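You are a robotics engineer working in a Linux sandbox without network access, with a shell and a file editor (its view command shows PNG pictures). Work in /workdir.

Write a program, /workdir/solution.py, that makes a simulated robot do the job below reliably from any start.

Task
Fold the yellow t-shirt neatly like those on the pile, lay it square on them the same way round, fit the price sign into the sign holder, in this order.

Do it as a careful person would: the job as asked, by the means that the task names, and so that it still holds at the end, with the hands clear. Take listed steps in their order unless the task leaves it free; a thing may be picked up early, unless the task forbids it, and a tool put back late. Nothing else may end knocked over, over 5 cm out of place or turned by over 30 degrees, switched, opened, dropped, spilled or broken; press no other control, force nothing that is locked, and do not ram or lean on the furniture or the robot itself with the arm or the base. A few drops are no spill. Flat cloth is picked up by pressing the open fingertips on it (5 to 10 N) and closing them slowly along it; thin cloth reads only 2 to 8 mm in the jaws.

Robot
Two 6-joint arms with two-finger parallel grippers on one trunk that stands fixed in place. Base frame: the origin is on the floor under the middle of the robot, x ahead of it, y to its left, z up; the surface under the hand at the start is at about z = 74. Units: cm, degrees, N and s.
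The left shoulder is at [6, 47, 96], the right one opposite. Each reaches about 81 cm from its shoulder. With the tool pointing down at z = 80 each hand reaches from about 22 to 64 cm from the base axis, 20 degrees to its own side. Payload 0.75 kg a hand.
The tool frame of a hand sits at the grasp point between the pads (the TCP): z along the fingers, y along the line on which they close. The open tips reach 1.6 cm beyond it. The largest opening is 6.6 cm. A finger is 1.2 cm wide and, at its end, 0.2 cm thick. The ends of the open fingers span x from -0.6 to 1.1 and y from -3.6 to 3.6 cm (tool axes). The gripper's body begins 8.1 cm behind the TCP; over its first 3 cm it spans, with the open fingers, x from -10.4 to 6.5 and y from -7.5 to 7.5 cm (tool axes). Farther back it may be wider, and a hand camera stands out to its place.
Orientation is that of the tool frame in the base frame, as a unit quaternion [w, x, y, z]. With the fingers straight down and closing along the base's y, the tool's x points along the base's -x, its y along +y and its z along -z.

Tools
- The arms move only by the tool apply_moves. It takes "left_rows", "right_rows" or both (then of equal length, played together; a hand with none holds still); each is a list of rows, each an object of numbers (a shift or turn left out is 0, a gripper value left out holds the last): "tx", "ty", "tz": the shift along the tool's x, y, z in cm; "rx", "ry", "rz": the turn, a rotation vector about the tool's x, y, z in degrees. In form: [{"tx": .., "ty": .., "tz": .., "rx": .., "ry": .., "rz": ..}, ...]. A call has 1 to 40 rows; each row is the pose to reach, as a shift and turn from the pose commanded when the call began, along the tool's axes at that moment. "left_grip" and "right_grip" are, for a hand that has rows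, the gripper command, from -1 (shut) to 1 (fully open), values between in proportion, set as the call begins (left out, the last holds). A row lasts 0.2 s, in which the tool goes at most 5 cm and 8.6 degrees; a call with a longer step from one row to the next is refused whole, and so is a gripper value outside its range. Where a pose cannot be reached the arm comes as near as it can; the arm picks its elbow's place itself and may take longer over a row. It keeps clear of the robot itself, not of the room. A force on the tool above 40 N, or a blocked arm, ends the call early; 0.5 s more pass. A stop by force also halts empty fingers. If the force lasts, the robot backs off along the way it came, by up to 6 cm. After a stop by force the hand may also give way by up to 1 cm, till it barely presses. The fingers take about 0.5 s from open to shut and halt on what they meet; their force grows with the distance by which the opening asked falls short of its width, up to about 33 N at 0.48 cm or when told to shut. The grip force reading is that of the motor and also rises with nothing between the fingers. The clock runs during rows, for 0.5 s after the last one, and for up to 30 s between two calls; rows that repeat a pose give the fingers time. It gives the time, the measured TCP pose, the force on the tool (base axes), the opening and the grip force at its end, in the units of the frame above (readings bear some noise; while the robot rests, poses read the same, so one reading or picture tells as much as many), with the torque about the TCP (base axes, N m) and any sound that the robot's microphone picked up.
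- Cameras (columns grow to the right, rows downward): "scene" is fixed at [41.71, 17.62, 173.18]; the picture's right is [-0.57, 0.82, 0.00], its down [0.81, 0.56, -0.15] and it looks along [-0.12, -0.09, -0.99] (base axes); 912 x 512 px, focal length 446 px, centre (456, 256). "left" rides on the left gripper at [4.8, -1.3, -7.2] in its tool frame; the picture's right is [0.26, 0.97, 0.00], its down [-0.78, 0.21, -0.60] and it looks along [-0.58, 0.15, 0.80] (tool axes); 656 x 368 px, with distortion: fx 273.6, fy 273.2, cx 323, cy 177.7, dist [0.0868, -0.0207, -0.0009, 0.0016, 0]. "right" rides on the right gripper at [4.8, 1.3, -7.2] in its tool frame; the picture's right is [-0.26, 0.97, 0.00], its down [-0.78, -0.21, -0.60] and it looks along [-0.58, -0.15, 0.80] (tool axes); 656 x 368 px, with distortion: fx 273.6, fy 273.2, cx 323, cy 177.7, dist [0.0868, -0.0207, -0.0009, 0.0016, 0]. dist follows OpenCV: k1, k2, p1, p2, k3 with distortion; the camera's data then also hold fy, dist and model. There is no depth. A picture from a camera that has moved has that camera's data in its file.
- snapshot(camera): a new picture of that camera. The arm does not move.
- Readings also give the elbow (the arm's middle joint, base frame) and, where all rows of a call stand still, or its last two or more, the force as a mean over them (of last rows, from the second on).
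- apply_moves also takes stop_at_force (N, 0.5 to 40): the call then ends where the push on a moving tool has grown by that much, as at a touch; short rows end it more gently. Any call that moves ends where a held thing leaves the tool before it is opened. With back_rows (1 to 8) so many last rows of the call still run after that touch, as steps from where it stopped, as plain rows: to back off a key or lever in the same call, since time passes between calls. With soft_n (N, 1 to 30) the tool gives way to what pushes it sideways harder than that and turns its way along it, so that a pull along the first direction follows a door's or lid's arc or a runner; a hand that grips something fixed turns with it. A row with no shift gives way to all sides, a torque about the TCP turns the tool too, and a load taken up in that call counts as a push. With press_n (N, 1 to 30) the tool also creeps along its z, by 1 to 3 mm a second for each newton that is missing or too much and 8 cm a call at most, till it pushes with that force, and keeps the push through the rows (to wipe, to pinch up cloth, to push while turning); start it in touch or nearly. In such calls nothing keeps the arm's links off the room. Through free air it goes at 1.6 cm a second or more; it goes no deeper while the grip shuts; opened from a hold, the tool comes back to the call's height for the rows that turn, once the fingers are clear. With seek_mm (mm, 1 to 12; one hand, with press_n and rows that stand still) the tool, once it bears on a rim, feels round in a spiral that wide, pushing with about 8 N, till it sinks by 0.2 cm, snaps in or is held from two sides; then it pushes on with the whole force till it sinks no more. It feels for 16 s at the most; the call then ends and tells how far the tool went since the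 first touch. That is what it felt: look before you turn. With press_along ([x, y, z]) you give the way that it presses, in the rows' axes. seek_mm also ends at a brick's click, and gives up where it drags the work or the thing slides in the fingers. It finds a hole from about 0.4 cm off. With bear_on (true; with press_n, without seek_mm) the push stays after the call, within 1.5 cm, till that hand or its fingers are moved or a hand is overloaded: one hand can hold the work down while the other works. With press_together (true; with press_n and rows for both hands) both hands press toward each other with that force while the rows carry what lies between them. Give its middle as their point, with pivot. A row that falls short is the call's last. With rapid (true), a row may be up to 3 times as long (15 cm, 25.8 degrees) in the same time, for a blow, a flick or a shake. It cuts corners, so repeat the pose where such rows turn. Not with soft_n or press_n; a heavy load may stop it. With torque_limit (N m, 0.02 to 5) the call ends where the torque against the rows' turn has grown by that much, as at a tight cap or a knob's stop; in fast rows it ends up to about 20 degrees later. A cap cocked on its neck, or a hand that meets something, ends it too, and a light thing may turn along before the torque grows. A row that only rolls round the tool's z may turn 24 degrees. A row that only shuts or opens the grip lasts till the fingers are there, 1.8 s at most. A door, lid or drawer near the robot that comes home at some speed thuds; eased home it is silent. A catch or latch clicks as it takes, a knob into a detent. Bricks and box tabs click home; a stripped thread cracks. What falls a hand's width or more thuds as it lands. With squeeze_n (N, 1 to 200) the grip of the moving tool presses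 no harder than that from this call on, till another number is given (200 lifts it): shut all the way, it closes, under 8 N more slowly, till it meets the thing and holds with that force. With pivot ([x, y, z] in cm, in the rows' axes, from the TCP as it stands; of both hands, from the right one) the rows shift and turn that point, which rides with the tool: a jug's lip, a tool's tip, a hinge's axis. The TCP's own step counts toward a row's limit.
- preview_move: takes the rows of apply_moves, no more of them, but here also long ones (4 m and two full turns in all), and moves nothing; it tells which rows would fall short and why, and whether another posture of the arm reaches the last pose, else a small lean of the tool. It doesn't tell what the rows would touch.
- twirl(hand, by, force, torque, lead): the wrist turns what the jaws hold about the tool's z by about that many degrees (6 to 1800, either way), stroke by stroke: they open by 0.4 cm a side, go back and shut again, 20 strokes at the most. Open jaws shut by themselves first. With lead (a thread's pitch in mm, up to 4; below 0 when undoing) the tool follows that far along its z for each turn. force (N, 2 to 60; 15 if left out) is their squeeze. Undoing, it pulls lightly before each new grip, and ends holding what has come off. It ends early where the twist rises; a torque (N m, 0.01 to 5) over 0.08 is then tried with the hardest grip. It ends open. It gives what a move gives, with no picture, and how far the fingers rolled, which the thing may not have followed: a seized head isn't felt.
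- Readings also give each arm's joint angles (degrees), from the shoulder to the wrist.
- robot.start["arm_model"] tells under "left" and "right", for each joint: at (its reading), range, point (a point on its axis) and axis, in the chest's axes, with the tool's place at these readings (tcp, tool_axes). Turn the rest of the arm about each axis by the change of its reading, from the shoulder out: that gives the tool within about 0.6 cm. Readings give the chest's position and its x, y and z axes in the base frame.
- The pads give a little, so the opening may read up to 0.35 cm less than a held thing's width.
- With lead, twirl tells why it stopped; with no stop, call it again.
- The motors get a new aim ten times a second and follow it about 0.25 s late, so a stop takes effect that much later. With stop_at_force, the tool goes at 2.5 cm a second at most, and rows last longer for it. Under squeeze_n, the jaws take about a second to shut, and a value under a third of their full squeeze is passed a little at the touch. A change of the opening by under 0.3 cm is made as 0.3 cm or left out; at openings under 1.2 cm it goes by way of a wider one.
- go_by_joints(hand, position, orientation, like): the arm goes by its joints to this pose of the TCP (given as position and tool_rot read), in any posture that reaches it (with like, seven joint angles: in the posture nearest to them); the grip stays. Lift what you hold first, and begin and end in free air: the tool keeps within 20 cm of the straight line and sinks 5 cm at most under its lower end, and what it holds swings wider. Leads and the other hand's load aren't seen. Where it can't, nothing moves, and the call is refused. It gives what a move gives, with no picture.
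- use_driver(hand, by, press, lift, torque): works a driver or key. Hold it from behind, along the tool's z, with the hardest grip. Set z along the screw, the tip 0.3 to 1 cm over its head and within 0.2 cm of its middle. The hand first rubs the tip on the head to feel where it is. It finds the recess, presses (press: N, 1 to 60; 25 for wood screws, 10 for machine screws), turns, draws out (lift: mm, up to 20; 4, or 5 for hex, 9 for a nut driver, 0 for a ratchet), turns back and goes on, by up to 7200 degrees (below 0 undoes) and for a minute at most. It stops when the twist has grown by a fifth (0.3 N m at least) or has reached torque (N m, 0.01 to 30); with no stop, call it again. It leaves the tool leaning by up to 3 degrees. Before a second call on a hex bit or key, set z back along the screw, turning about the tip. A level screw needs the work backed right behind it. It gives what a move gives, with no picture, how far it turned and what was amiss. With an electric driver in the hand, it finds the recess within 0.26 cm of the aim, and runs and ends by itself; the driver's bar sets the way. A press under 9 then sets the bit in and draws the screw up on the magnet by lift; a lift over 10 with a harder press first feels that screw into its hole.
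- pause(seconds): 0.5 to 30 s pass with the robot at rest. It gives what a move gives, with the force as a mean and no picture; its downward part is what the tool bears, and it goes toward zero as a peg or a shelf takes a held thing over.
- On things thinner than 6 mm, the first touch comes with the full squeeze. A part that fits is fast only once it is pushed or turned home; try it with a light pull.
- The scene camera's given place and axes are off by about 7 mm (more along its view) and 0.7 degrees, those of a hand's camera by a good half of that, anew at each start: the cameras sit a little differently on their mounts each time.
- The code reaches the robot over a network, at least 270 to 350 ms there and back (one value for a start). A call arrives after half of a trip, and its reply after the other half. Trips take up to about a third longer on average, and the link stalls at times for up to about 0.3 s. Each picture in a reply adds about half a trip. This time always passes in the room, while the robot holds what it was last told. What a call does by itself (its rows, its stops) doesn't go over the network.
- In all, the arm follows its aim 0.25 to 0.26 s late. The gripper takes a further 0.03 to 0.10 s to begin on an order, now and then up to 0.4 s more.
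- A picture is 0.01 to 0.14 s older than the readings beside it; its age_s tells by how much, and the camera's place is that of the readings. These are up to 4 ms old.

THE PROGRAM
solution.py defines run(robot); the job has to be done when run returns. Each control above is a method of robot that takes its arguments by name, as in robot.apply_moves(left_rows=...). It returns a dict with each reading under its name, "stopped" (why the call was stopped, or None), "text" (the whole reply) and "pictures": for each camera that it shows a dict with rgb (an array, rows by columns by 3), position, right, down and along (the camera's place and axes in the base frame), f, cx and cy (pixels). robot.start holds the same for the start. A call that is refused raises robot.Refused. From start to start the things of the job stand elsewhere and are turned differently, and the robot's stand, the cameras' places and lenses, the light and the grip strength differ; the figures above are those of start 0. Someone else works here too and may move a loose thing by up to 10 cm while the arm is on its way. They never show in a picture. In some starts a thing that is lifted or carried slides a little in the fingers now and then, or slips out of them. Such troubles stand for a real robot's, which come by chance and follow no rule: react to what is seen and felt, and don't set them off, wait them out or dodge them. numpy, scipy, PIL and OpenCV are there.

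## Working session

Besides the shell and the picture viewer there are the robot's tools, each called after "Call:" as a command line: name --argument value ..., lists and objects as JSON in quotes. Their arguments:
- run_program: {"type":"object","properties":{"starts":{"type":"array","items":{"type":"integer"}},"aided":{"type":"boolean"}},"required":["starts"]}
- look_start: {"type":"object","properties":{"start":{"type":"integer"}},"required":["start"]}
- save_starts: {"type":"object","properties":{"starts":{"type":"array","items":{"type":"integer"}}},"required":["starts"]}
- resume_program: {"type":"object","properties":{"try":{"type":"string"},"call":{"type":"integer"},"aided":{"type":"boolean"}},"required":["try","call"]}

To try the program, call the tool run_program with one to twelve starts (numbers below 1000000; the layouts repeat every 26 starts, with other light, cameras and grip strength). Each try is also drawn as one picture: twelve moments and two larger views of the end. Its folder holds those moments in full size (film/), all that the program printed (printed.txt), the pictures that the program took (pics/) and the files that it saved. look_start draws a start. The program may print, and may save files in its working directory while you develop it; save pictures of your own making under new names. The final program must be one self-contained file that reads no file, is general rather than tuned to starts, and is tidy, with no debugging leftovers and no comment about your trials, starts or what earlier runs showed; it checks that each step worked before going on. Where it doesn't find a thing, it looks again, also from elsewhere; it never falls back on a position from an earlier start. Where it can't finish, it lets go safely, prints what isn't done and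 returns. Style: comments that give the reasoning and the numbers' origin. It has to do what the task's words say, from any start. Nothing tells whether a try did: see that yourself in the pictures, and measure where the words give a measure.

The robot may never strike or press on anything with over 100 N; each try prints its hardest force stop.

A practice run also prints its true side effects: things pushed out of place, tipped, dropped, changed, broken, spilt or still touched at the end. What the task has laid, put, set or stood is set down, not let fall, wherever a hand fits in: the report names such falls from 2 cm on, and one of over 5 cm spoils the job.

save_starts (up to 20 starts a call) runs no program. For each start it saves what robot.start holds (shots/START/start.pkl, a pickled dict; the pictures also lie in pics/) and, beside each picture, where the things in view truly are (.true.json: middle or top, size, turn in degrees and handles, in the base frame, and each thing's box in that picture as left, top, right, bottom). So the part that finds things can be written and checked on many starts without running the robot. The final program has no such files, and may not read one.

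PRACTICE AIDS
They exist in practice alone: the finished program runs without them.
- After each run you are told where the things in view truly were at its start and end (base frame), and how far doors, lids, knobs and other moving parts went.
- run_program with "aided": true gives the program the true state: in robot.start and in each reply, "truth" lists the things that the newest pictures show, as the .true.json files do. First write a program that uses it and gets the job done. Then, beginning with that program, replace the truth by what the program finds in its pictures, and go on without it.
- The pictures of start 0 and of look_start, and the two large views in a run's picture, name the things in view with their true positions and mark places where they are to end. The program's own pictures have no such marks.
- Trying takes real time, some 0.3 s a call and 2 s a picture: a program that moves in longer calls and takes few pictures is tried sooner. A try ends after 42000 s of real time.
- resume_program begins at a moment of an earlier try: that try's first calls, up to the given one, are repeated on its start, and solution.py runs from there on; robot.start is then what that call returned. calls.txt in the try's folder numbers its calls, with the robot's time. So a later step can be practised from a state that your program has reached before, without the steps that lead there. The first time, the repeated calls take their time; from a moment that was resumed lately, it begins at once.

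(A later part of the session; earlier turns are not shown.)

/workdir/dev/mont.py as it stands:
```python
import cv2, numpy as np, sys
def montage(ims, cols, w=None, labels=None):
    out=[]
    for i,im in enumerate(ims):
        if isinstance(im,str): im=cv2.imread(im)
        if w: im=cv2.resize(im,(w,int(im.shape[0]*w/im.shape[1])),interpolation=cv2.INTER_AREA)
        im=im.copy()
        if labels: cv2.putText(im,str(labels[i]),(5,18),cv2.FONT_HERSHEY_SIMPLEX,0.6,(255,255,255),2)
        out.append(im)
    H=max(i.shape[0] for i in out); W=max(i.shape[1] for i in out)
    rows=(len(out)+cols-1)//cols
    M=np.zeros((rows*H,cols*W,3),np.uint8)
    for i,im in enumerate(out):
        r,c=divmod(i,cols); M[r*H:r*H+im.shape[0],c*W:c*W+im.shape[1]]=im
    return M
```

```bash
cd /workdir && ls && ls -d */ && wc -l src/*.py
```

```text
dev
final.sh
keep
mk.sh
pics
runs
shots
solution.py
src
start0
view
dev/
keep/
pics/
runs/
shots/
src/
start0/
view/
    62 src/dev.py
   122 src/p1.py
   307 src/p2.py
   502 src/p3.py
   243 src/p4.py
   658 src/p5.py
   224 src/p6.py
  2118 total
```

```bash
cd /workdir && python3 dev/xr.py 053; cat dev/pk.py
```

```text
053 210 h -23 H22.4 tuck0.0 hem [-0.5  0.3] L 1 [-0.3 -0.1  0.2] 0.24 R 1 [-0.1  0.1  0.3] 0.28 pinch 22.2 22.0 -> hem [ 21.0  21.3] neck 19.0 diff   2.0   2.3 cal 11 [-0.2  0.3 -0.6  0.3  0.6 -0.1 -0.1  0.2]
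053 210 h -22 H22.4 tuck0.0 hem [ 1.8  0.9] L 1 [-0.3  0.0  0.4] 0.35 R 1 [ 0.0  0.1  0.2] 0.28 pinch 19.8 21.5 -> hem [ 19.8  20.6] neck 20.4 diff  -0.6   0.3 cal 11 [-0.2  0.3 -0.6  0.3  0.6 -0.1 -0.1  0.2]
053 212 h -48 H22.4 tuck-0.0 hem [ 4.3  3.4] L 1 [-0.1  0.1  0.3] 0.37 R 1 [-0.0 -0.2  0.4] 0.28 pinch 17.4 19.0 -> hem [ 20.8  20.1] neck 20.4 diff   0.4  -0.3 cal 7 [ 0.2  0.6 -1.1  0.7  0.8 -2.4 -0.1  0.2]
053 231 h -44 H22.4 tuck0.0 hem [ 0.0  1.1] L 3 [ 0.3  0.4  0.4] 0.27 R 1 [ 0.0 -0.1 -0.1] 0.30 pinch 22.1 21.3 -> hem [ 13.9  21.4] neck 20.2 diff  -6.3   1.2 cal 10 [-0.2  0.4 -0.7  0.3  1.4 -0.4 -0.3  0.6]
053 233 h -48 H22.4 tuck-0.0 hem [ 0.1  0.8] L 1 [ 0.2  0.3  0.6] 0.30 R 1 [ 0.1 -0.0 -0.7] 0.23 pinch 22.0 21.8 -> hem [ 16.7  21.2] neck 19.6 diff  -2.9   1.6 cal 9 [-1.0  0.2 -0.6  2.1  1.6  0.5 -0.1  0.0]
053 235 h -61 H22.4 tuck-0.0 hem [-0.2  0.1] L 1 [ 0.0  0.0  0.4] 0.32 R 1 [ 0.0 -0.1 -0.2] 0.30 pinch 22.1 22.3 -> hem [ 17.8  21.2] neck 19.5 diff  -1.7   1.7 cal 10 [-0.3  0.6 -1.4 -0.5  2.8 -0.3 -0.2  0.2]
053 242 h -37 H22.4 tuck-0.0 hem [ 0.3  0.3] L 1 [-0.3 -0.2  0.1] 0.31 R 1 [-0.0 -0.0 -0.1] 0.31 pinch 21.3 22.1 -> hem [ 19.4  21.3] neck 20.7 diff  -1.3   0.6 cal 11 [ 0.6  0.2 -0.4 -2.8  0.9  0.7 -0.1  0.1]
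053 244 h -60 H22.4 tuck-0.0 hem [ 0.8  0.4] L 1 [ 0.0  0.1  0.2] 0.41 R 1 [-0.0 -0.2 -0.1] 0.28 pinch 21.1 22.0 -> hem [ 19.3  21.5] neck 20.3 diff  -1.0   1.3 cal 9 [-0.6 -0.2  0.4  2.4 -0.5  0.5 -0.0  0.1]
053 246 h -24 H22.4 tuck-0.0 hem [ 0.1  0.5] L 1 [-0.3 -0.1  0.1] 0.28 R 1 [ 0.0  0.1  0.2] 0.25 pinch 21.5 21.9 -> hem [ 20.1  20.1] neck 19.9 diff   0.2   0.2 cal 12 [-1.1 -0.2  0.3  2.6 -0.2 -0.2  0.1 -0.3]
053 302 h -38 H22.4 tuck-0.0 hem [ 0.6  0.5] L 1 [-0.3 -0.1  0.0] 0.33 R 3 [ 0.4  0.4  0.0] 0.24 pinch 21.0 22.3 -> hem [ 19.9  20.1] neck 21.0 diff  -1.1  -0.9 cal 11 [ 0.0 -0.2  0.3  0.1 -0.2  0.9 -0.1  0.2]
053 304 h -60 H22.4 tuck-0.0 hem [-0.1  1.5] L 2 [ 0.1  0.1  0.4] 0.30 R 1 [-0.2 -0.2 -0.6] 0.24 pinch 22.1 20.7 -> hem [ 19.1  21.8] neck 19.5 diff  -0.4   2.3 cal 12 [ 0.4  0.2 -0.4 -0.8  0.8 -0.3  0.0 -0.1]
053 305 h -55 H22.4 tuck0.0 hem [ 1.4  1.2] L 2 [ 0.6  0.6  0.8] 0.31 R 1 [ 0.1 -0.0 -0.2] 0.32 pinch 21.1 21.3 -> hem [ 18.1  20.6] neck 20.6 diff  -2.5   0.0 cal 10 [ 0.1 -0.3  0.7  0.8 -1.3  0.6  0.2 -0.5]
"""pk.py run "starts" [pattern] [scale]: bare pile and packet in the pile's frame, calibrated camera"""
import sys,glob,re,json,numpy as np,cv2; sys.path.insert(0,'/workdir/dev')
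from mont import montage
src=''.join(open(f'/workdir/src/p{i}.py').read() for i in(1,2,3)); log=lambda *a:None; exec(src)
def load(f):
    p=json.load(open(f[:-4]+'.json')); p['rgb']=cv2.imread(f)[...,::-1].copy(); return p
def nums(s): return [float(x) for x in re.findall(r'-?\d+\.?\d*(?:e[-+]?\d+)?',s)]
def shots(d):
    fs=sorted(glob.glob(d+'/pics/*_scene.png')); lines=open(d+'/log.txt').read().split('\n')
    cnt=np.cumsum([bool(re.match(r'  snap \d+ scene',l)) for l in lines]); off=len(fs)-1-cnt[-1]
    c=nums([l for l in lines if l.startswith('CAL')][-1]); err=(np.array(c[1:4]),Rot.from_rotvec(c[4:7],degrees=True))
    def get(pat,k=0,dd=0):
        hits=[i for i,l in enumerate(lines) if re.search(pat,l)]
        if not hits or k>=len(hits): return None
        p=load(fs[cnt[hits[k]]+off+dd]); v=View(p,*err); v.rgb=p['rgb']; return v
    return lines,get
def rect(v,P,z,s,R=(16,16),marks=True):
    g=np.stack(np.meshgrid(np.arange(R[0],-R[0],-1/s),np.arange(R[1],-R[1],-1/s),z,indexing='ij'),-1)[:,:,0]
    uv=v.project(P.to_base(g)).astype(np.float32); im=cv2.remap(v.rgb,uv[...,0],uv[...,1],cv2.INTER_CUBIC)[...,::-1].copy()
    for m,c in((0,(255,255,255)),(2.5,(0,0,255)))[:2*marks]:
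        cv2.rectangle(im,(int((R[1]-9.45-m)*s),int((R[0]-11.45-m)*s)),(int((R[1]+9.45+m)*s),int((R[0]+11.45+m)*s)),c,1)
    return im
def pile_of(lines):
    l=next(l for l in lines if l.startswith('DOUBLED PLAN')); q=nums(l); F=Place(vec(q[0],q[1],0),q[2]); return Place(vec(q[3],q[4],0),q[5]) if len(q)>3 else Place(F(11.2,-3.3),q[2])
if __name__=='__main__':
    run=sys.argv[1]; pat=sys.argv[3] if len(sys.argv)>3 else '^STATE laid'; s=float(sys.argv[4]) if len(sys.argv)>4 else 11; L=[]
    for n in sys.argv[2].split():
        lines,get=shots(f'/workdir/runs/{run}_start{n}')
        try: P=pile_of(lines)
        except StopIteration: continue
        for p in pat.split(';'):
            v=get(p)
            if v: L.append((rect(v,P,77.5 if 'FLAT' in p else 79.8,s,(16,23 if 'DOUBLED' in p else 16)),n))
    cv2.imwrite('/workdir/view/a.jpg',montage([a for a,_ in L],int(sys.argv[5]) if len(sys.argv)>5 else 6,None,[b for _,b in L]))
```

```bash
cd /workdir && python3 dev/pk.py 053 "235 233 302 305 304 242 231 212 246 210 244" "^STATE laid" 11 4; cat src/p5.py
```

```text
# ---------------------------------------------------------------- the job

SIDES = {"left": 1, "right": -1}


class Grip(NamedTuple):
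    """A pinch of cloth: where, the hand's heading, the jaws' opening, the shift for another try,
    the least tilt of the hand, its roll, which lowers the finger on its right, and how thick
    a good hold reads at least."""
    spot: np.ndarray
    heading: float
    jaws: float
    shift: np.ndarray
    tilt: float = 0.0
    roll: float = 0.0
    thick: float = HELD


class Job:
    def __init__(self, robot):
        self.robot, self.arms = robot, Arms(robot)
        self.sightings, self.camera_error = [], ()
        self.mounts = {hand: np.zeros(3) for hand in HANDS}      # the hand cameras' errors
        self.room = self.home = self.last_view = None
        self.heap_moved = False
        self.taken_at = {}          # for each hand that holds something, the pose it took it in

    # ------------------------------------------------------------ looking

    def picture(self, camera):
        return self.robot.snapshot(camera=camera)["pictures"][camera]

    def scene(self):
        return View(self.picture("scene"), *self.camera_error)

    def hand_view(self, hand):
        picture = self.picture(hand)
        (read, read_turn), (true, true_turn) = self.arms.reading(hand), self.arms.pose(hand)
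        turn, lens = true_turn * read_turn.inv(), np.array(picture["position"]) - read
        return View(picture, true + turn.apply(lens) + true_turn.apply(self.mounts[hand]) - read - lens, turn)

    def views(self, *spots):
        """The scene with the hands out of it; then, if more is asked for, each spot from a hand."""
        self.arms.park()
        self.last_view = self.scene()
        yield self.last_view
        for spot in spots:
            hand = min(HANDS, key=lambda hand: distance(hand, spot))
            # The camera sees past the fingers best some 20 cm ahead of a hand held this high.
            out = way(bearing(hand, spot)) * max(distance(hand, spot) - 20, 24)
            self.arms.go(hand, radial(hand, at(SHOULDER[hand] + out, 112), 10), jaws=6.6, hold=2)
            view = self.hand_view(hand)
            self.arms.park()
            yield view

    def search(self, finder, *spots):
        return next((found for found in map(finder, self.views(*spots)) if found is not None), None)

    def find(self, what, finder, *spots):
        found = self.search(finder, *spots)
        if found is None:
            raise Trouble(f"the {what} is not to be seen")
        return found

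    def disturbed(self):
        """Whether there now is cloth where the last look showed bare table: someone has moved it."""
        bare = ndimage.binary_erosion(Chart.of(self.last_view, "table", TABLE) > 0.5, iterations=3)
        view = self.scene()
        # The darkest sides of the arms may take on any hue.
        area = np.sum(bare & (Chart.of(view, "cloth", TABLE) > 0.5) & (Chart.of(view, "light", TABLE) > -0.5)) * Chart.STEP ** 2
        log('DISTURBED', area)  #DEV
        return area > 12

    def adjust(self, sightings):
        """Make arms and scene camera agree on these sightings, and on the earlier ones."""
        self.sightings += sightings
        self.camera_error, errors = fit_errors(self.robot.start["pictures"]["scene"], self.sightings)
        log('CAL', len(self.sightings), self.camera_error[0], self.camera_error[1].as_rotvec(degrees=True), *errors.values())  #DEV
        for hand in HANDS:
            self.arms.set_errors(hand, errors[hand])

    def calibrate(self):
        """Show the shut fingertips to the scene camera."""
        arms, empty, sightings = self.arms, self.scene(), []
        # Wrists bent down and up by turns, which tells the errors of the joints apart.
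        for z, dx, dy, least in [(104, 8, 10, 30), (104, -4, 10, 30), (94, -4, 10, 85), (94, 8, 10, 85), (98, 2, 14, 85), (108, 2, 7, 60)]:
            axis = empty.axes[2]
            middle = np.clip(empty.position + axis * (z - empty.position[2]) / axis[2], (36, -6, z), (46, 12, z))
            poses = {}
            for hand, side in SIDES.items():
                point = middle + vec(dx, dy * side, 0)
                # Seen from less than 60 degrees off its length, the gripper hides its fingertips.
                tilts = [tilt for tilt in range(least, 90, 5)
                         if aim(bearing(hand, point), tilt).apply(UP) @ unit(point - empty.position) < 0.5]
                poses[hand] = leaned(hand, point, aim(bearing(hand, point), min(tilts, default=90)))
            arms.move({hand: [pose] for hand, pose in poses.items()}, dict.fromkeys(HANDS, 0), hold=2)
            view = self.scene()
            for hand in HANDS:
                point, turn = arms.reading(hand)
                tip = point + turn.apply(FINGERS_END)
                offset = fingertip_offset(view, empty, tip, turn.apply(UP))
                if offset is not None:
                    sightings.append(Sighting(hand, (point, turn), view.project(tip + offset), FINGERS_END))
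        self.adjust(sightings)

    def calibrate_on_pile(self):
        """Look closely at the sun on the pile with each hand, tipped as it is for its pinch there."""
        arms, room = self.arms, self.room
        spot = room.pile(-1, -2.35)
        self.calibrate_hand_camera("left", *[spot - back * way(bearing("left", spot)) for back in (15, 8, 35)])
        for _ in range(2):
            scene = next(self.views())
            self.check_things()
            sun, sightings = find_sun(scene, room.pile(-1, -2.35)), []
            if sun is None:
                return
            for hand, tilt in (("left", 45), ("right", 0), ("right", 45)):
                spot = sun + 4.5 * UP - way(bearing(hand, sun)) * tilt / 15       # a tipped hand looks farther ahead
                point, turn = touching(spot, *level(hand, spot, bearing(hand, spot), tilt))
                arms.park([other for other in HANDS if other != hand])
                arms.go(hand, leaned(hand, point + 9 * UP, turn), jaws=6.6)
                arms.go(hand, leaned(hand, point, turn, 0.6), step=2, hold=2)
                view, (point, turn) = self.hand_view(hand), arms.pose(hand)
                seen = find_sun(view, sun)
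                if seen is not None:
                    sightings.append(Sighting(hand, arms.reading(hand), scene.project(sun),
                                              *turn.inv().apply([view.position - point, seen - view.position])))
            after = find_sun(next(self.views()), sun)
            if after is not None and np.linalg.norm(after - sun) < 0.25:          # else someone has moved the pile
                self.adjust(sightings)
                self.note_pile(find_pile(next(self.views()), room.pile) or room.pile)
                return

    def calibrate_hand_camera(self, hand, *spots):
        """Show a hand's camera its own open fingers, with the table behind them."""
        for spot in spots:
            self.arms.go(hand, radial(hand, at(spot, 93)), jaws=6.6, hold=2)
            error = mount_error(View(self.picture(hand)), *self.arms.reading(hand))
            if error is not None:
                self.mounts[hand] = error
                return

    def survey(self):
        """Find the holder, the sign and the pile, and map the table."""
        self.arms.park()
        self.calibrate()
        ahead = [vec(x, y, 0) for x in (40, 60) for y in (-15, 15)]
        holder = self.find("sign holder", find_holder, *ahead)
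        sign = self.find("sign", lambda view: find_sign(view, holder), holder(-10), holder(-10, -12), holder(10))
        self.home = self.find("pile", find_pile, *ahead[::-1])
        self.room = Room(self.last_view, holder, sign, self.home)
        self.calibrate_hand_camera("right", holder(-8, -3), holder(-14, -8), holder(0, 0), holder(-14, 0))
        log('SURVEY', holder, sign, self.home, 'edge', self.room.edge)  #DEV

    def note_pile(self, pile):
        """The pile is at that place without the robot's doing, so its home goes with it."""
        old, self.room.pile = self.room.pile, pile
        self.home = Place(self.home.origin + pile.origin - old.origin, self.home.heading + pile.heading - old.heading)

    def check_things(self):
        """Note where pile and sign are in the last view, in case someone has moved them."""
        room, view = self.room, self.last_view
        room.sign, pile = find_sign(view, room.holder) or room.sign, find_pile(view, room.pile)
        if pile and not pile.near(room.pile, 1.5, 8):
            log('PILE MOVED', room.pile, pile)  #DEV
            self.note_pile(pile)

    def hover(self, points):
        """Bring the hands over these points. False if things were moved since the last look."""
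        self.arms.move({hand: [radial(hand, at(point, 93))] for hand, point in points.items()})
        return not self.disturbed()

    def look_again(self):
        next(self.views())
        self.check_things()

    # ------------------------------------------------------------ the pile

    def drag(self, hand, start, shift, turn):
        """Press the open fingertips on something and draw it along by friction, turning it."""
        arms, heading = self.arms, bearing(hand, start + shift / 2)
        shift = shift + 0.6 * unit(shift)         # the soft arm ends about that short
        steps = [(start + shift * share, heading + turn * (share - 0.5)) for share in np.linspace(0, 1, 7)]
        tilt = next((tilt for tilt in range(10, 47, 3) if all(posture(hand, *touching(*step, tilt))[0] > 1 for step in steps)), 47)
        poses = [touching(*step, tilt) for step in steps]
        arms.touch_down({hand: poses[0]}, {hand: 6.6})
        arms.press(hand, 8)
        off = arms.aimed[hand][0] - poses[0][0]
        arms.go(hand, *[(point + off, rotation) for point, rotation in poses[1:]], step=1, hold=1, **arms.pressing(hand, 8))
        arms.lift([hand], 8)

    def bring_pile(self):
        """Draw the pile to where both hands reach it."""
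        room = self.room
        for count in range(5):
            _, stroke = room.plan(self.home)
            log('PLAN', _, stroke)  #DEV
            if stroke is None:
                return
            if self.hover({stroke.hand: stroke.start}):
                self.drag(stroke.hand, at(stroke.start, PILE_TOP), stroke.shift, stroke.pile.heading - room.pile.heading)
                room.pile = self.find("pile", lambda view: find_pile(view, stroke.pile), stroke.pile.origin)
                log('PILE want', stroke.pile, 'got', room.pile, room.lay_cost(room.pile.origin, room.pile.heading))  #DEV
                if room.lay_cost(room.pile.origin, room.pile.heading) < 2.5 + 1.5 * count and room.return_cost(self.home) < 10:
                    return
            else:
                self.look_again()
        # At this cost the hands fall short by 3 cm.
        if room.lay_cost(room.pile.origin, room.pile.heading) > 35:
            raise Trouble("the pile does not come within reach")

    def push_pile(self):
        """Push the pile homeward by its lowest shirt; pressing on top would only shift the new one."""
        arms, room = self.arms, self.room
        if self.home.near(room.pile, *MAY_STAY) or room.push_home(self.home) is None:
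            return
        rim = room.pile.to_base(Likeness.POINTS)
        stack = self.find("pile", lambda view: Likeness(view, room.pile) if view.sees(rim).mean() > 0.55 else None, room.pile.origin)
        for _ in range(8):
            stroke = None if self.home.near(room.pile, *MAY_STAY) else room.push_home(self.home)
            if stroke is None:
                break
            log('PUSH', stroke)  #DEV
            hand, along = stroke.hand, unit(stroke.shift)
            length = np.linalg.norm(stroke.shift) + 0.5      # the soft arm ends about that short
            points = [at(stroke.start + along * s, TABLE + 1.3) for s in (*np.linspace(-RUN_UP, length, 5), length - 2.5)]
            poses = [touching(point, *level(hand, point, stroke.heading, 25)) for point in points]
            if self.hover({hand: points[0]}):
                arms.go(hand, leaned(hand, poses[0][0] + UP * 9, poses[0][1]), jaws=0)
                arms.go(hand, (poses[0][0] + UP * 7 - at(arms.lag(hand), 0), poses[0][1]))
                arms.go(hand, (arms.aimed[hand][0] - UP * 7, poses[0][1]), step=2)
                lag = arms.lag(hand)
                arms.go(hand, *[(point - lag, turn) for point, turn in poses], step=1)
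                arms.lift([hand], 10)
            room.pile = self.find("pile", lambda view: stack.find(view, stroke.pile), stroke.pile.origin)
            log('PILE want', stroke.pile, 'got', room.pile, 'home', self.home)  #DEV

    def return_pile(self):
        self.push_pile()
        if not self.home.near(self.room.pile, 4.5, 28):
            raise Trouble("the pile cannot be pushed home")

    # ------------------------------------------------------------ the shirt

    def find_shirt(self):
        """The points that the loose shirt covers, from a view that shows all of it."""
        def whole(view):
            cloth = loose_cloth(view, self.room.pile)
            return cloth if cloth is not None and whole_in_view(view, cloth) else None

        self.look_again()
        part = loose_cloth(self.last_view, self.room.pile)
        if part is not None and whole_in_view(self.last_view, part):
            return part
        spots = [] if part is None else [part.mean(0)]
        return self.find("shirt", whole, *spots, vec(52, 35, 0), vec(42, 22, 0), vec(60, 20, 0))

    def slide_heap(self, middle, spots, goal):
        """Slide the heap by its top till the right sleeve's spot is at the goal, the other left of it."""
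        arms, swing = self.arms, wrap(80 - heading_of(spots["left"] - spots["right"]))
        point, lean = radial("left", at(middle, TABLE + 2.6))
        arms.go("left", (point + UP * 6, lean), (point, lean), jaws=6.6, step=3)
        arms.set_jaws({"left": 0})
        # Passing within 5 cm, the sleeve would catch on the pile's corner; so its way bends round that.
        path = np.linspace(spots["right"], goal, 11)
        gaps = self.room.to_pile(path)
        k = gaps.argmin()
        bend = [(k / 10, path[k] + (8 - gaps[k]) * unit(path[k] - self.room.pile.origin))] if 0 < k < 10 and gaps[k] < 5 else []
        for share, spot in bend + [(1, goal)]:
            turn = Rot.from_euler("z", swing * share, degrees=True)
            pose = leaned("left", at(spot + turn.apply(middle - spots["right"]), TABLE + 3.5), turn * aim(bearing("left", point)))
            for _ in range(3):                    # the loose folds give, which the robot reports as a loss
                if arms.go("left", pose, step=3):
                    break
        arms.set_jaws({"left": 4.3})
        arms.lift(["left"], 14)

    def tow(self, spot, goal):
        """Draw a sleeve's end over the table with the left hand."""
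        self.pinch({"left": Grip(spot, bearing("left", spot), 4, -1.2 * way(bearing("left", spot)))})
< truncated lines 283-407 >
        span = np.linalg.norm(spots["left"] - spots["right"])
        self.carry({"left": [carrying("left", line(ahead, 0, z), 15) for ahead, z in ((1, 79), (8, 82), (18, 88), (18, 96))],
                    "right": [carrying("right", line(ahead, -width, z), 15)
                              for ahead, width, z in ((1, span, 87), (8, span / 2 + 18, 89), (18, 42, 91), (18, 43, 96))]}, step=3)

    def find_sleeves(self, chest):
        """Where to pinch the sleeves that lie to both sides of that place; None if one offers no hold."""
        room, spots = self.room, {}
        for hand, side in SIDES.items():
            # Held nearer to the armpits, the shirt would tuck its shoulders under as it is spread.
            sleeve = chest.to_base(combinations(np.arange(-2.5, 4.5, 0.5), side * np.arange(14, SLEEVE - 0.5, 0.5), [TABLE + 0.7]))
            free = (room.pinch_room(hand, sleeve) > -2) & (room.to_pile(sleeve) > 0)
            free &= ~Chart.read(room.off_table, sleeve + 2 * side * chest.left)

            def end(view):
                # Well within the cloth, as far out as can be, and near the line through the chest.
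                points = sleeve[free & np.all([view.sample("cloth", sleeve + way(heading)) > 0.5 for heading in range(0, 360, 60)], 0)]
                own = chest.to_own(points)
                return points[(side * own[:, 1] - 0.3 * np.abs(own[:, 0])).argmax()] if len(points) > 8 else None

            spots[hand] = self.search(end, sleeve.mean(0)) if free.sum() > 8 else None
            log('SLEEVE', hand, free.sum(), None if spots[hand] is None else chest.to_own(spots[hand]))  #DEV
            if spots[hand] is None:
                return None
        return spots

    def spread_again(self, hem, chest):
        """Take the shirt up by its sleeves, which lie to both sides of that place, and spread it
        anew. False if they offer no hold."""
        spots = self.find_sleeves(chest)
        if spots is None or not self.hover(spots):
            return False
        self.pinch({hand: Grip(spots[hand], chest.heading + 90, 4, -0.5 * side * chest.left) for hand, side in SIDES.items()})
        # Cloth that lies across the pile takes 4 cm more for the way up and down.
        slack = 2 * (self.room.to_pile(chest.origin) < 0)
        self.carry({hand: [carrying(hand, at(spots[hand] + out * side * chest.left, z), 15) for out, z in ((0, 84), (slack, 96), (slack, 112))]
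                    for hand, side in SIDES.items()}, step=3)
        left, right = (chest.to_own(spots[hand])[1] for hand in HANDS)
        self.shake_out(Place(hem(0, (left + right) / 2), hem.heading), (left - right) / 2 + slack)
        return True

    def shake_out(self, hem, half_span):
        """Shake the shirt out as it hangs by its sleeves, and lay it down face up, its hem there."""
        arms, room, middle = self.arms, self.room, Place(hem(*SPREAD_FROM), hem.heading)

        def routes(*path):
            points = {hand: [middle(ahead, half_span * side, z) for ahead, z in path] for hand, side in SIDES.items()}
            return {hand: [carrying(hand, at(point, max(point[2], room.height(point, 3) + 4)), 15) for point in points[hand]]
                    for hand in HANDS}

        self.carry(routes((12, 117)))
        arms.play(routes(*[(ahead, 117) for ahead in (16, 18, 14, 9, 6, 10, 15, 18, 14, 10, 7, 5, 4, 3)]), rapid=True)
        self.carry(routes((0, 115)), hold=5)
        # The hem hangs 26 to 33 cm under the hands. It has to land early in either case, for cloth
        # that is still slack at the end falls back over the chest in a roll.
        self.carry(routes((-3, 109), (-1.5, 106), (1.5, 99.5), (9, 94), (26, 83), (29.5, 80)), step=3)
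        self.release(HANDS, 4)

    def over_seams(self, line):
        """Bring the hands over the side seams of the shirt that should lie at about that line.
        Gives the line as it is seen; None if the shirt doesn't lie flat."""
        for _ in range(5):
            line = self.search(lambda view: find_flat(view, line), line(-10))
            if line is None:
                break
            self.check_things()
            spots = {hand: line(0, SEAM * side) for hand, side in SIDES.items()}
            beyond = distance("right", spots["right"]) - 70
            if beyond > 2:
                shift = -line.left * (beyond + 1)
                if self.hover({"left": spots["right"]}):
                    self.tow(spots["right"], spots["right"] + shift)
                    line = Place(line.origin + shift, line.heading)
            elif self.hover(spots):
                return line
        return None

    def spread_and_double(self):
        """Spread the shirt out and double it. It is spread anew if it doesn't come to lie flat or
        is doubled awry, and put back where it was taken if a hand loses it."""
        hem = None
        for count in range(6):
            try:
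                if hem is None:
                    self.lift_heap()
                    _, place = self.room.flat_place()
                    log('FLAT PLAN', place)  #DEV
                    self.shake_out(place, SLEEVE)
                    hem = place
                line = self.over_seams(Place(hem(HALF), hem.heading))
                if line is None:
                    if not self.spread_again(hem, Place(hem(28.5, SPREAD_FROM[1]), hem.heading)):
                        break
                    continue
                fold = self.double(line)
                if count > 1 or self.lies_true(fold) or not self.spread_again(hem, Place(fold(11.5), fold.heading)):
                    return fold
            except Slip:
                log('SLIP')  #DEV
                self.let_go()
        raise Trouble("the shirt does not lie spread out")

    def lies_true(self, fold):
        """Whether the print is where it belongs for that fold. If it is over 2 cm short of there,
        the hem juts out beyond the collar; if it is askew, there is a pleat."""
        seen = self.search(lambda view: find_doubled(view, fold), fold(11))
        if self.force('doubled', 0):  #DEV
            return False  #DEV
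        return bool(seen) and fold.to_own(seen.origin)[0] > -2 and fold.gap(seen)[1] < 5

    def double(self, line):
        """Lift the shirt by its side seams, at that line across it, and lay it down doubled."""
        room = self.room
        # The left hand creeps ahead by 0.5 cm as it presses. Front and back together read 0.24 cm or
        # more; if it holds the front alone, the back sags and draws the left side into a pleat.
        headings = self.pinch({"left": Grip(line(-0.5, SEAM + 0.3), line.heading + 90, 3.5, 0.1 * line.ahead, thick=0.225),
                               "right": Grip(line(0, 0.3 - SEAM), line.heading + 90, 3.5, 0.4 * line.left, thick=0.16)})
        fold = Place(room.pile(*DOUBLED), room.pile.heading)
        log('DOUBLED PLAN', fold, room.pile)  #DEV

        def pose(hand, point, place=fold):
            # The hands turn with the shirt, lest they curl its sides.
            return carrying(hand, point, 35, headings[hand] + place.heading - line.heading - bearing(hand, point))

        def stages(place, *path):
            # The left side comes down beside the pile.
            return [{hand: place(along, SEAM * side + 0.3, PILE_TOP + z - 2.5 * (hand == "left")) for hand, side in SIDES.items()}
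                    for along, z in path]

        # Both halves must hang free, although a rising arm trails by 5 cm.
        self.carry({hand: [pose(hand, stage[hand], line) for stage in stages(line, (3, 11), (6, 34))] for hand in HANDS}, step=3.5)
        self.carry({hand: [pose(hand, point)] for hand, point in stages(fold, (TRAIL, 32))[0].items()}, step=3.5, hold=3)
        self.lead(stages(fold, (TRAIL, 26), (TRAIL, 20), (TRAIL - 6, 16), (12, 9.5), (5.5, 4), (3, 2.3), (0.8, 1.8)), pose)
        self.leave_fold(-fold.ahead)
        return fold

    def has_hem(self, fold):
        """Raise the right hand in an arc about the left one. If it holds the hem as well as the
        shoulder, that draws the hem's left corner in, and bare table shows where it lay."""
        arms = self.arms
        point, turn = arms.aimed["right"]

        def swing(*path):
            self.carry({"right": [leaned("right", point + UP * z - fold.ahead * back, turn) for z, back in path]}, step=2.5)

        corner = fold.to_base(combinations(np.arange(14, 25, 0.25), np.arange(9, 20, 0.25), [TABLE]))
        corner = corner[self.scene().sample("cloth", corner) > 0.5]
        swing((5, 0.5), (10, 2), (13, 3.8))
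        bared = np.sum(self.scene().sample("table", corner) > 0.5) / 16
        log('HEM', len(corner) / 16, bared, arms.opening("right"), arms.pose("right")[0] - point)  #DEV
        swing((10, 2))
        # The corner may be out of view, but the thickness tells too: the shoulder alone reads 0.2 to 0.33.
        if bared > 1.2 or arms.opening("right") > (0.36 if len(corner) / 16 > 10 else 0.3):
            return True
        self.carry({"right": [(point + UP * z - fold.ahead * back, turn) for z, back in ((7, 1.5), (3, 0.7), (0.6, 0.7))]}, step=2)
        return False

    def take_crease(self, fold):
        """Pinch the doubled shirt at both ends of its right crease. Gives how far along the pile
        each hand has to set its pinch down, and the hands' headings."""
        arms, pile = self.arms, self.room.pile
        for _ in range(4):
            fold = self.search(lambda view: find_doubled(view, fold), fold(11))
            if fold is None:
                raise Trouble("the shirt does not lie neatly doubled")
            neck = Place(fold(NECK), fold.heading)
            neck = find_collar(self.last_view, neck, PILE_TOP + 1.4) or neck
            # Nearer to the pile's rounded end, the left hand's fingers would push the pile away.
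            inset = max(NEAR_PINCH, -9.2 - pile.to_own(fold(0, -CREASE))[0])
            spots = {"right": neck(FAR_PINCH - NECK, -CREASE), "left": fold(inset, -CREASE)}
            if self.hover(spots):
                break
        # The jaws close across the crease, which forms it. Fingers that both rest on the top sheets
        # leave the hem behind; so the right hand is turned and rolled till one bears on the hem.
        # The other one keeps 1 cm clear of the collar, which it would drag along.
        far = Grip(spots["right"], fold.heading + 33, 5.4, -0.5 * fold.ahead, 35, 6)
        # A thin hold at the fold lets the lower half sag into a pleat.
        near = Grip(spots["left"], fold.heading - 15, 4, 0.9 * fold.ahead, 45, thick=0.225)
        headings = self.pinch({"right": far, "left": near})
        spots = {hand: arms.tip(hand) for hand in HANDS}
        log('HELD AT', *[fold.to_own(self.arms.tip(hand)) for hand in HANDS], *[pile.to_own(self.arms.tip(hand)) for hand in HANDS], headings)  #DEV
        # A new pinch gathers cloth from the right only, lest it take the collar off the middle.
        again = far._replace(spot=far.spot - 0.3 * fold.ahead - 1.1 * fold.left, jaws=4.4, roll=9)
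        for _ in range(2):
            if self.has_hem(fold):
                break
            arms.set_jaws({"right": again.jaws})
            headings.update(self.pinch({"right": again}))
            spots["right"] = arms.tip("right")
        shift = np.clip(-LAID - pile.to_own(spots["left"])[0], -1.5, 0.5)
        return {hand: pile.to_own(spot)[0] + shift for hand, spot in spots.items()}, headings

    def lay(self, along, headings):
        """Hang the doubled shirt from its right crease and lay it on the pile in a Z."""
        pile, near = self.room.pile, self.arms.tip("left")
        # A hand that twisted would pleat the cloth. Both only lean, away from each other; the left
        # one keeps the nearer to its arm's plane the more the arm is stretched, lest the forearm roll over.
        aside = 6 + 30 * ramp(distance("left", near), 72, 60)
        leans = {"left": 50 * way(max(headings["left"] - 45, bearing("left", near) - aside) - 90),
                 "right": 35 * way(headings["right"] - 5 - 90)}

        def pose(hand, point):
            return leaned(hand, carrying(hand, point)[0], Rot.from_rotvec(leans[hand], degrees=True) * aim(headings[hand]))

        def stages(*path):
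            # The fold's end hangs lower and farther right than the collar's. The left hand makes up
            # for that, which swings the lower edge toward it; so both hands keep ahead while high.
            extra = {"left": vec(1.6, 0.6, 1.0), "right": vec(1.6, 0, 0)}
            return [{hand: pile(*vec(along[hand], left, PILE_TOP + z) + extra[hand] * ramp(z, 2, 10.8)) for hand in HANDS}
                    for left, z in path]

        self.carry({hand: [pose(hand, at(self.arms.tip(hand), PILE_TOP + 13))] for hand in HANDS}, step=2.5, hold=1)
        self.carry({hand: [pose(hand, stage[hand]) for stage in stages((-1, 25), (-6.5, 38))] for hand in HANDS}, step=3.5, hold=2)
        # The left sleeve and flap go down leftward, and are drawn on a little, which smooths them.
        self.lead(stages((-6.5, 33), (-6.5, 27.5), (-1.5, 22.2), (3, 17.3), (7, 17.3), (11, 17.3), (10.6, 13.2))
                  # The front goes back over them, while the right flap trails under it.
                  + stages((8, 12.3), (4, 10), (-3, 5), (-5.9, 2.9), (-5.9, 2.9)), pose)
        self.leave_fold(-pile.left)

    def square_packet(self):
        """See that the folded shirt lies square on the pile. If need be, slide it there by its top;
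        only once, for the fingers dent it."""
        pile = self.room.pile

        def look():
            return self.find("folded shirt's print", lambda view: find_packet(view, pile), pile.origin)

        packet = look()
        if not pile.near(packet, 1.7, 9):
            hand = min(HANDS, key=lambda hand: distance(hand, packet.origin))
            self.drag(hand, packet(0, 0, STACK_TOP - 0.7), pile.origin - packet.origin, pile.heading - packet.heading)
            packet = look()
            state(self, 'squared', pile)  #DEV
        if not pile.near(packet, 2.5, 10) or jutting(self.last_view, pile) > 2.5:
            raise Trouble("the shirt does not lie neatly folded and square on the pile")

    def fold_shirt(self):
        room = self.room
        cost, stroke = room.plan(self.home)
        # The sign is moved out of the way if that helps much, or at all when room is scarce.
        if room.with_things(sign=room.sign_aside()).plan(self.home)[0] < cost - (4 if cost < 20 else 0.5):
            self.stand_sign_aside(self.pick_sign())
            cost, stroke = room.plan(self.home)
        if stroke:
            self.place_heap(stroke.pile)
        self.bring_pile()
        self.calibrate_on_pile()
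        self.lay(*self.take_crease(self.spread_and_double()))
        state(self, 'laid', room.pile)  #DEV
        self.inspect()  #DEV
        self.square_packet()
```

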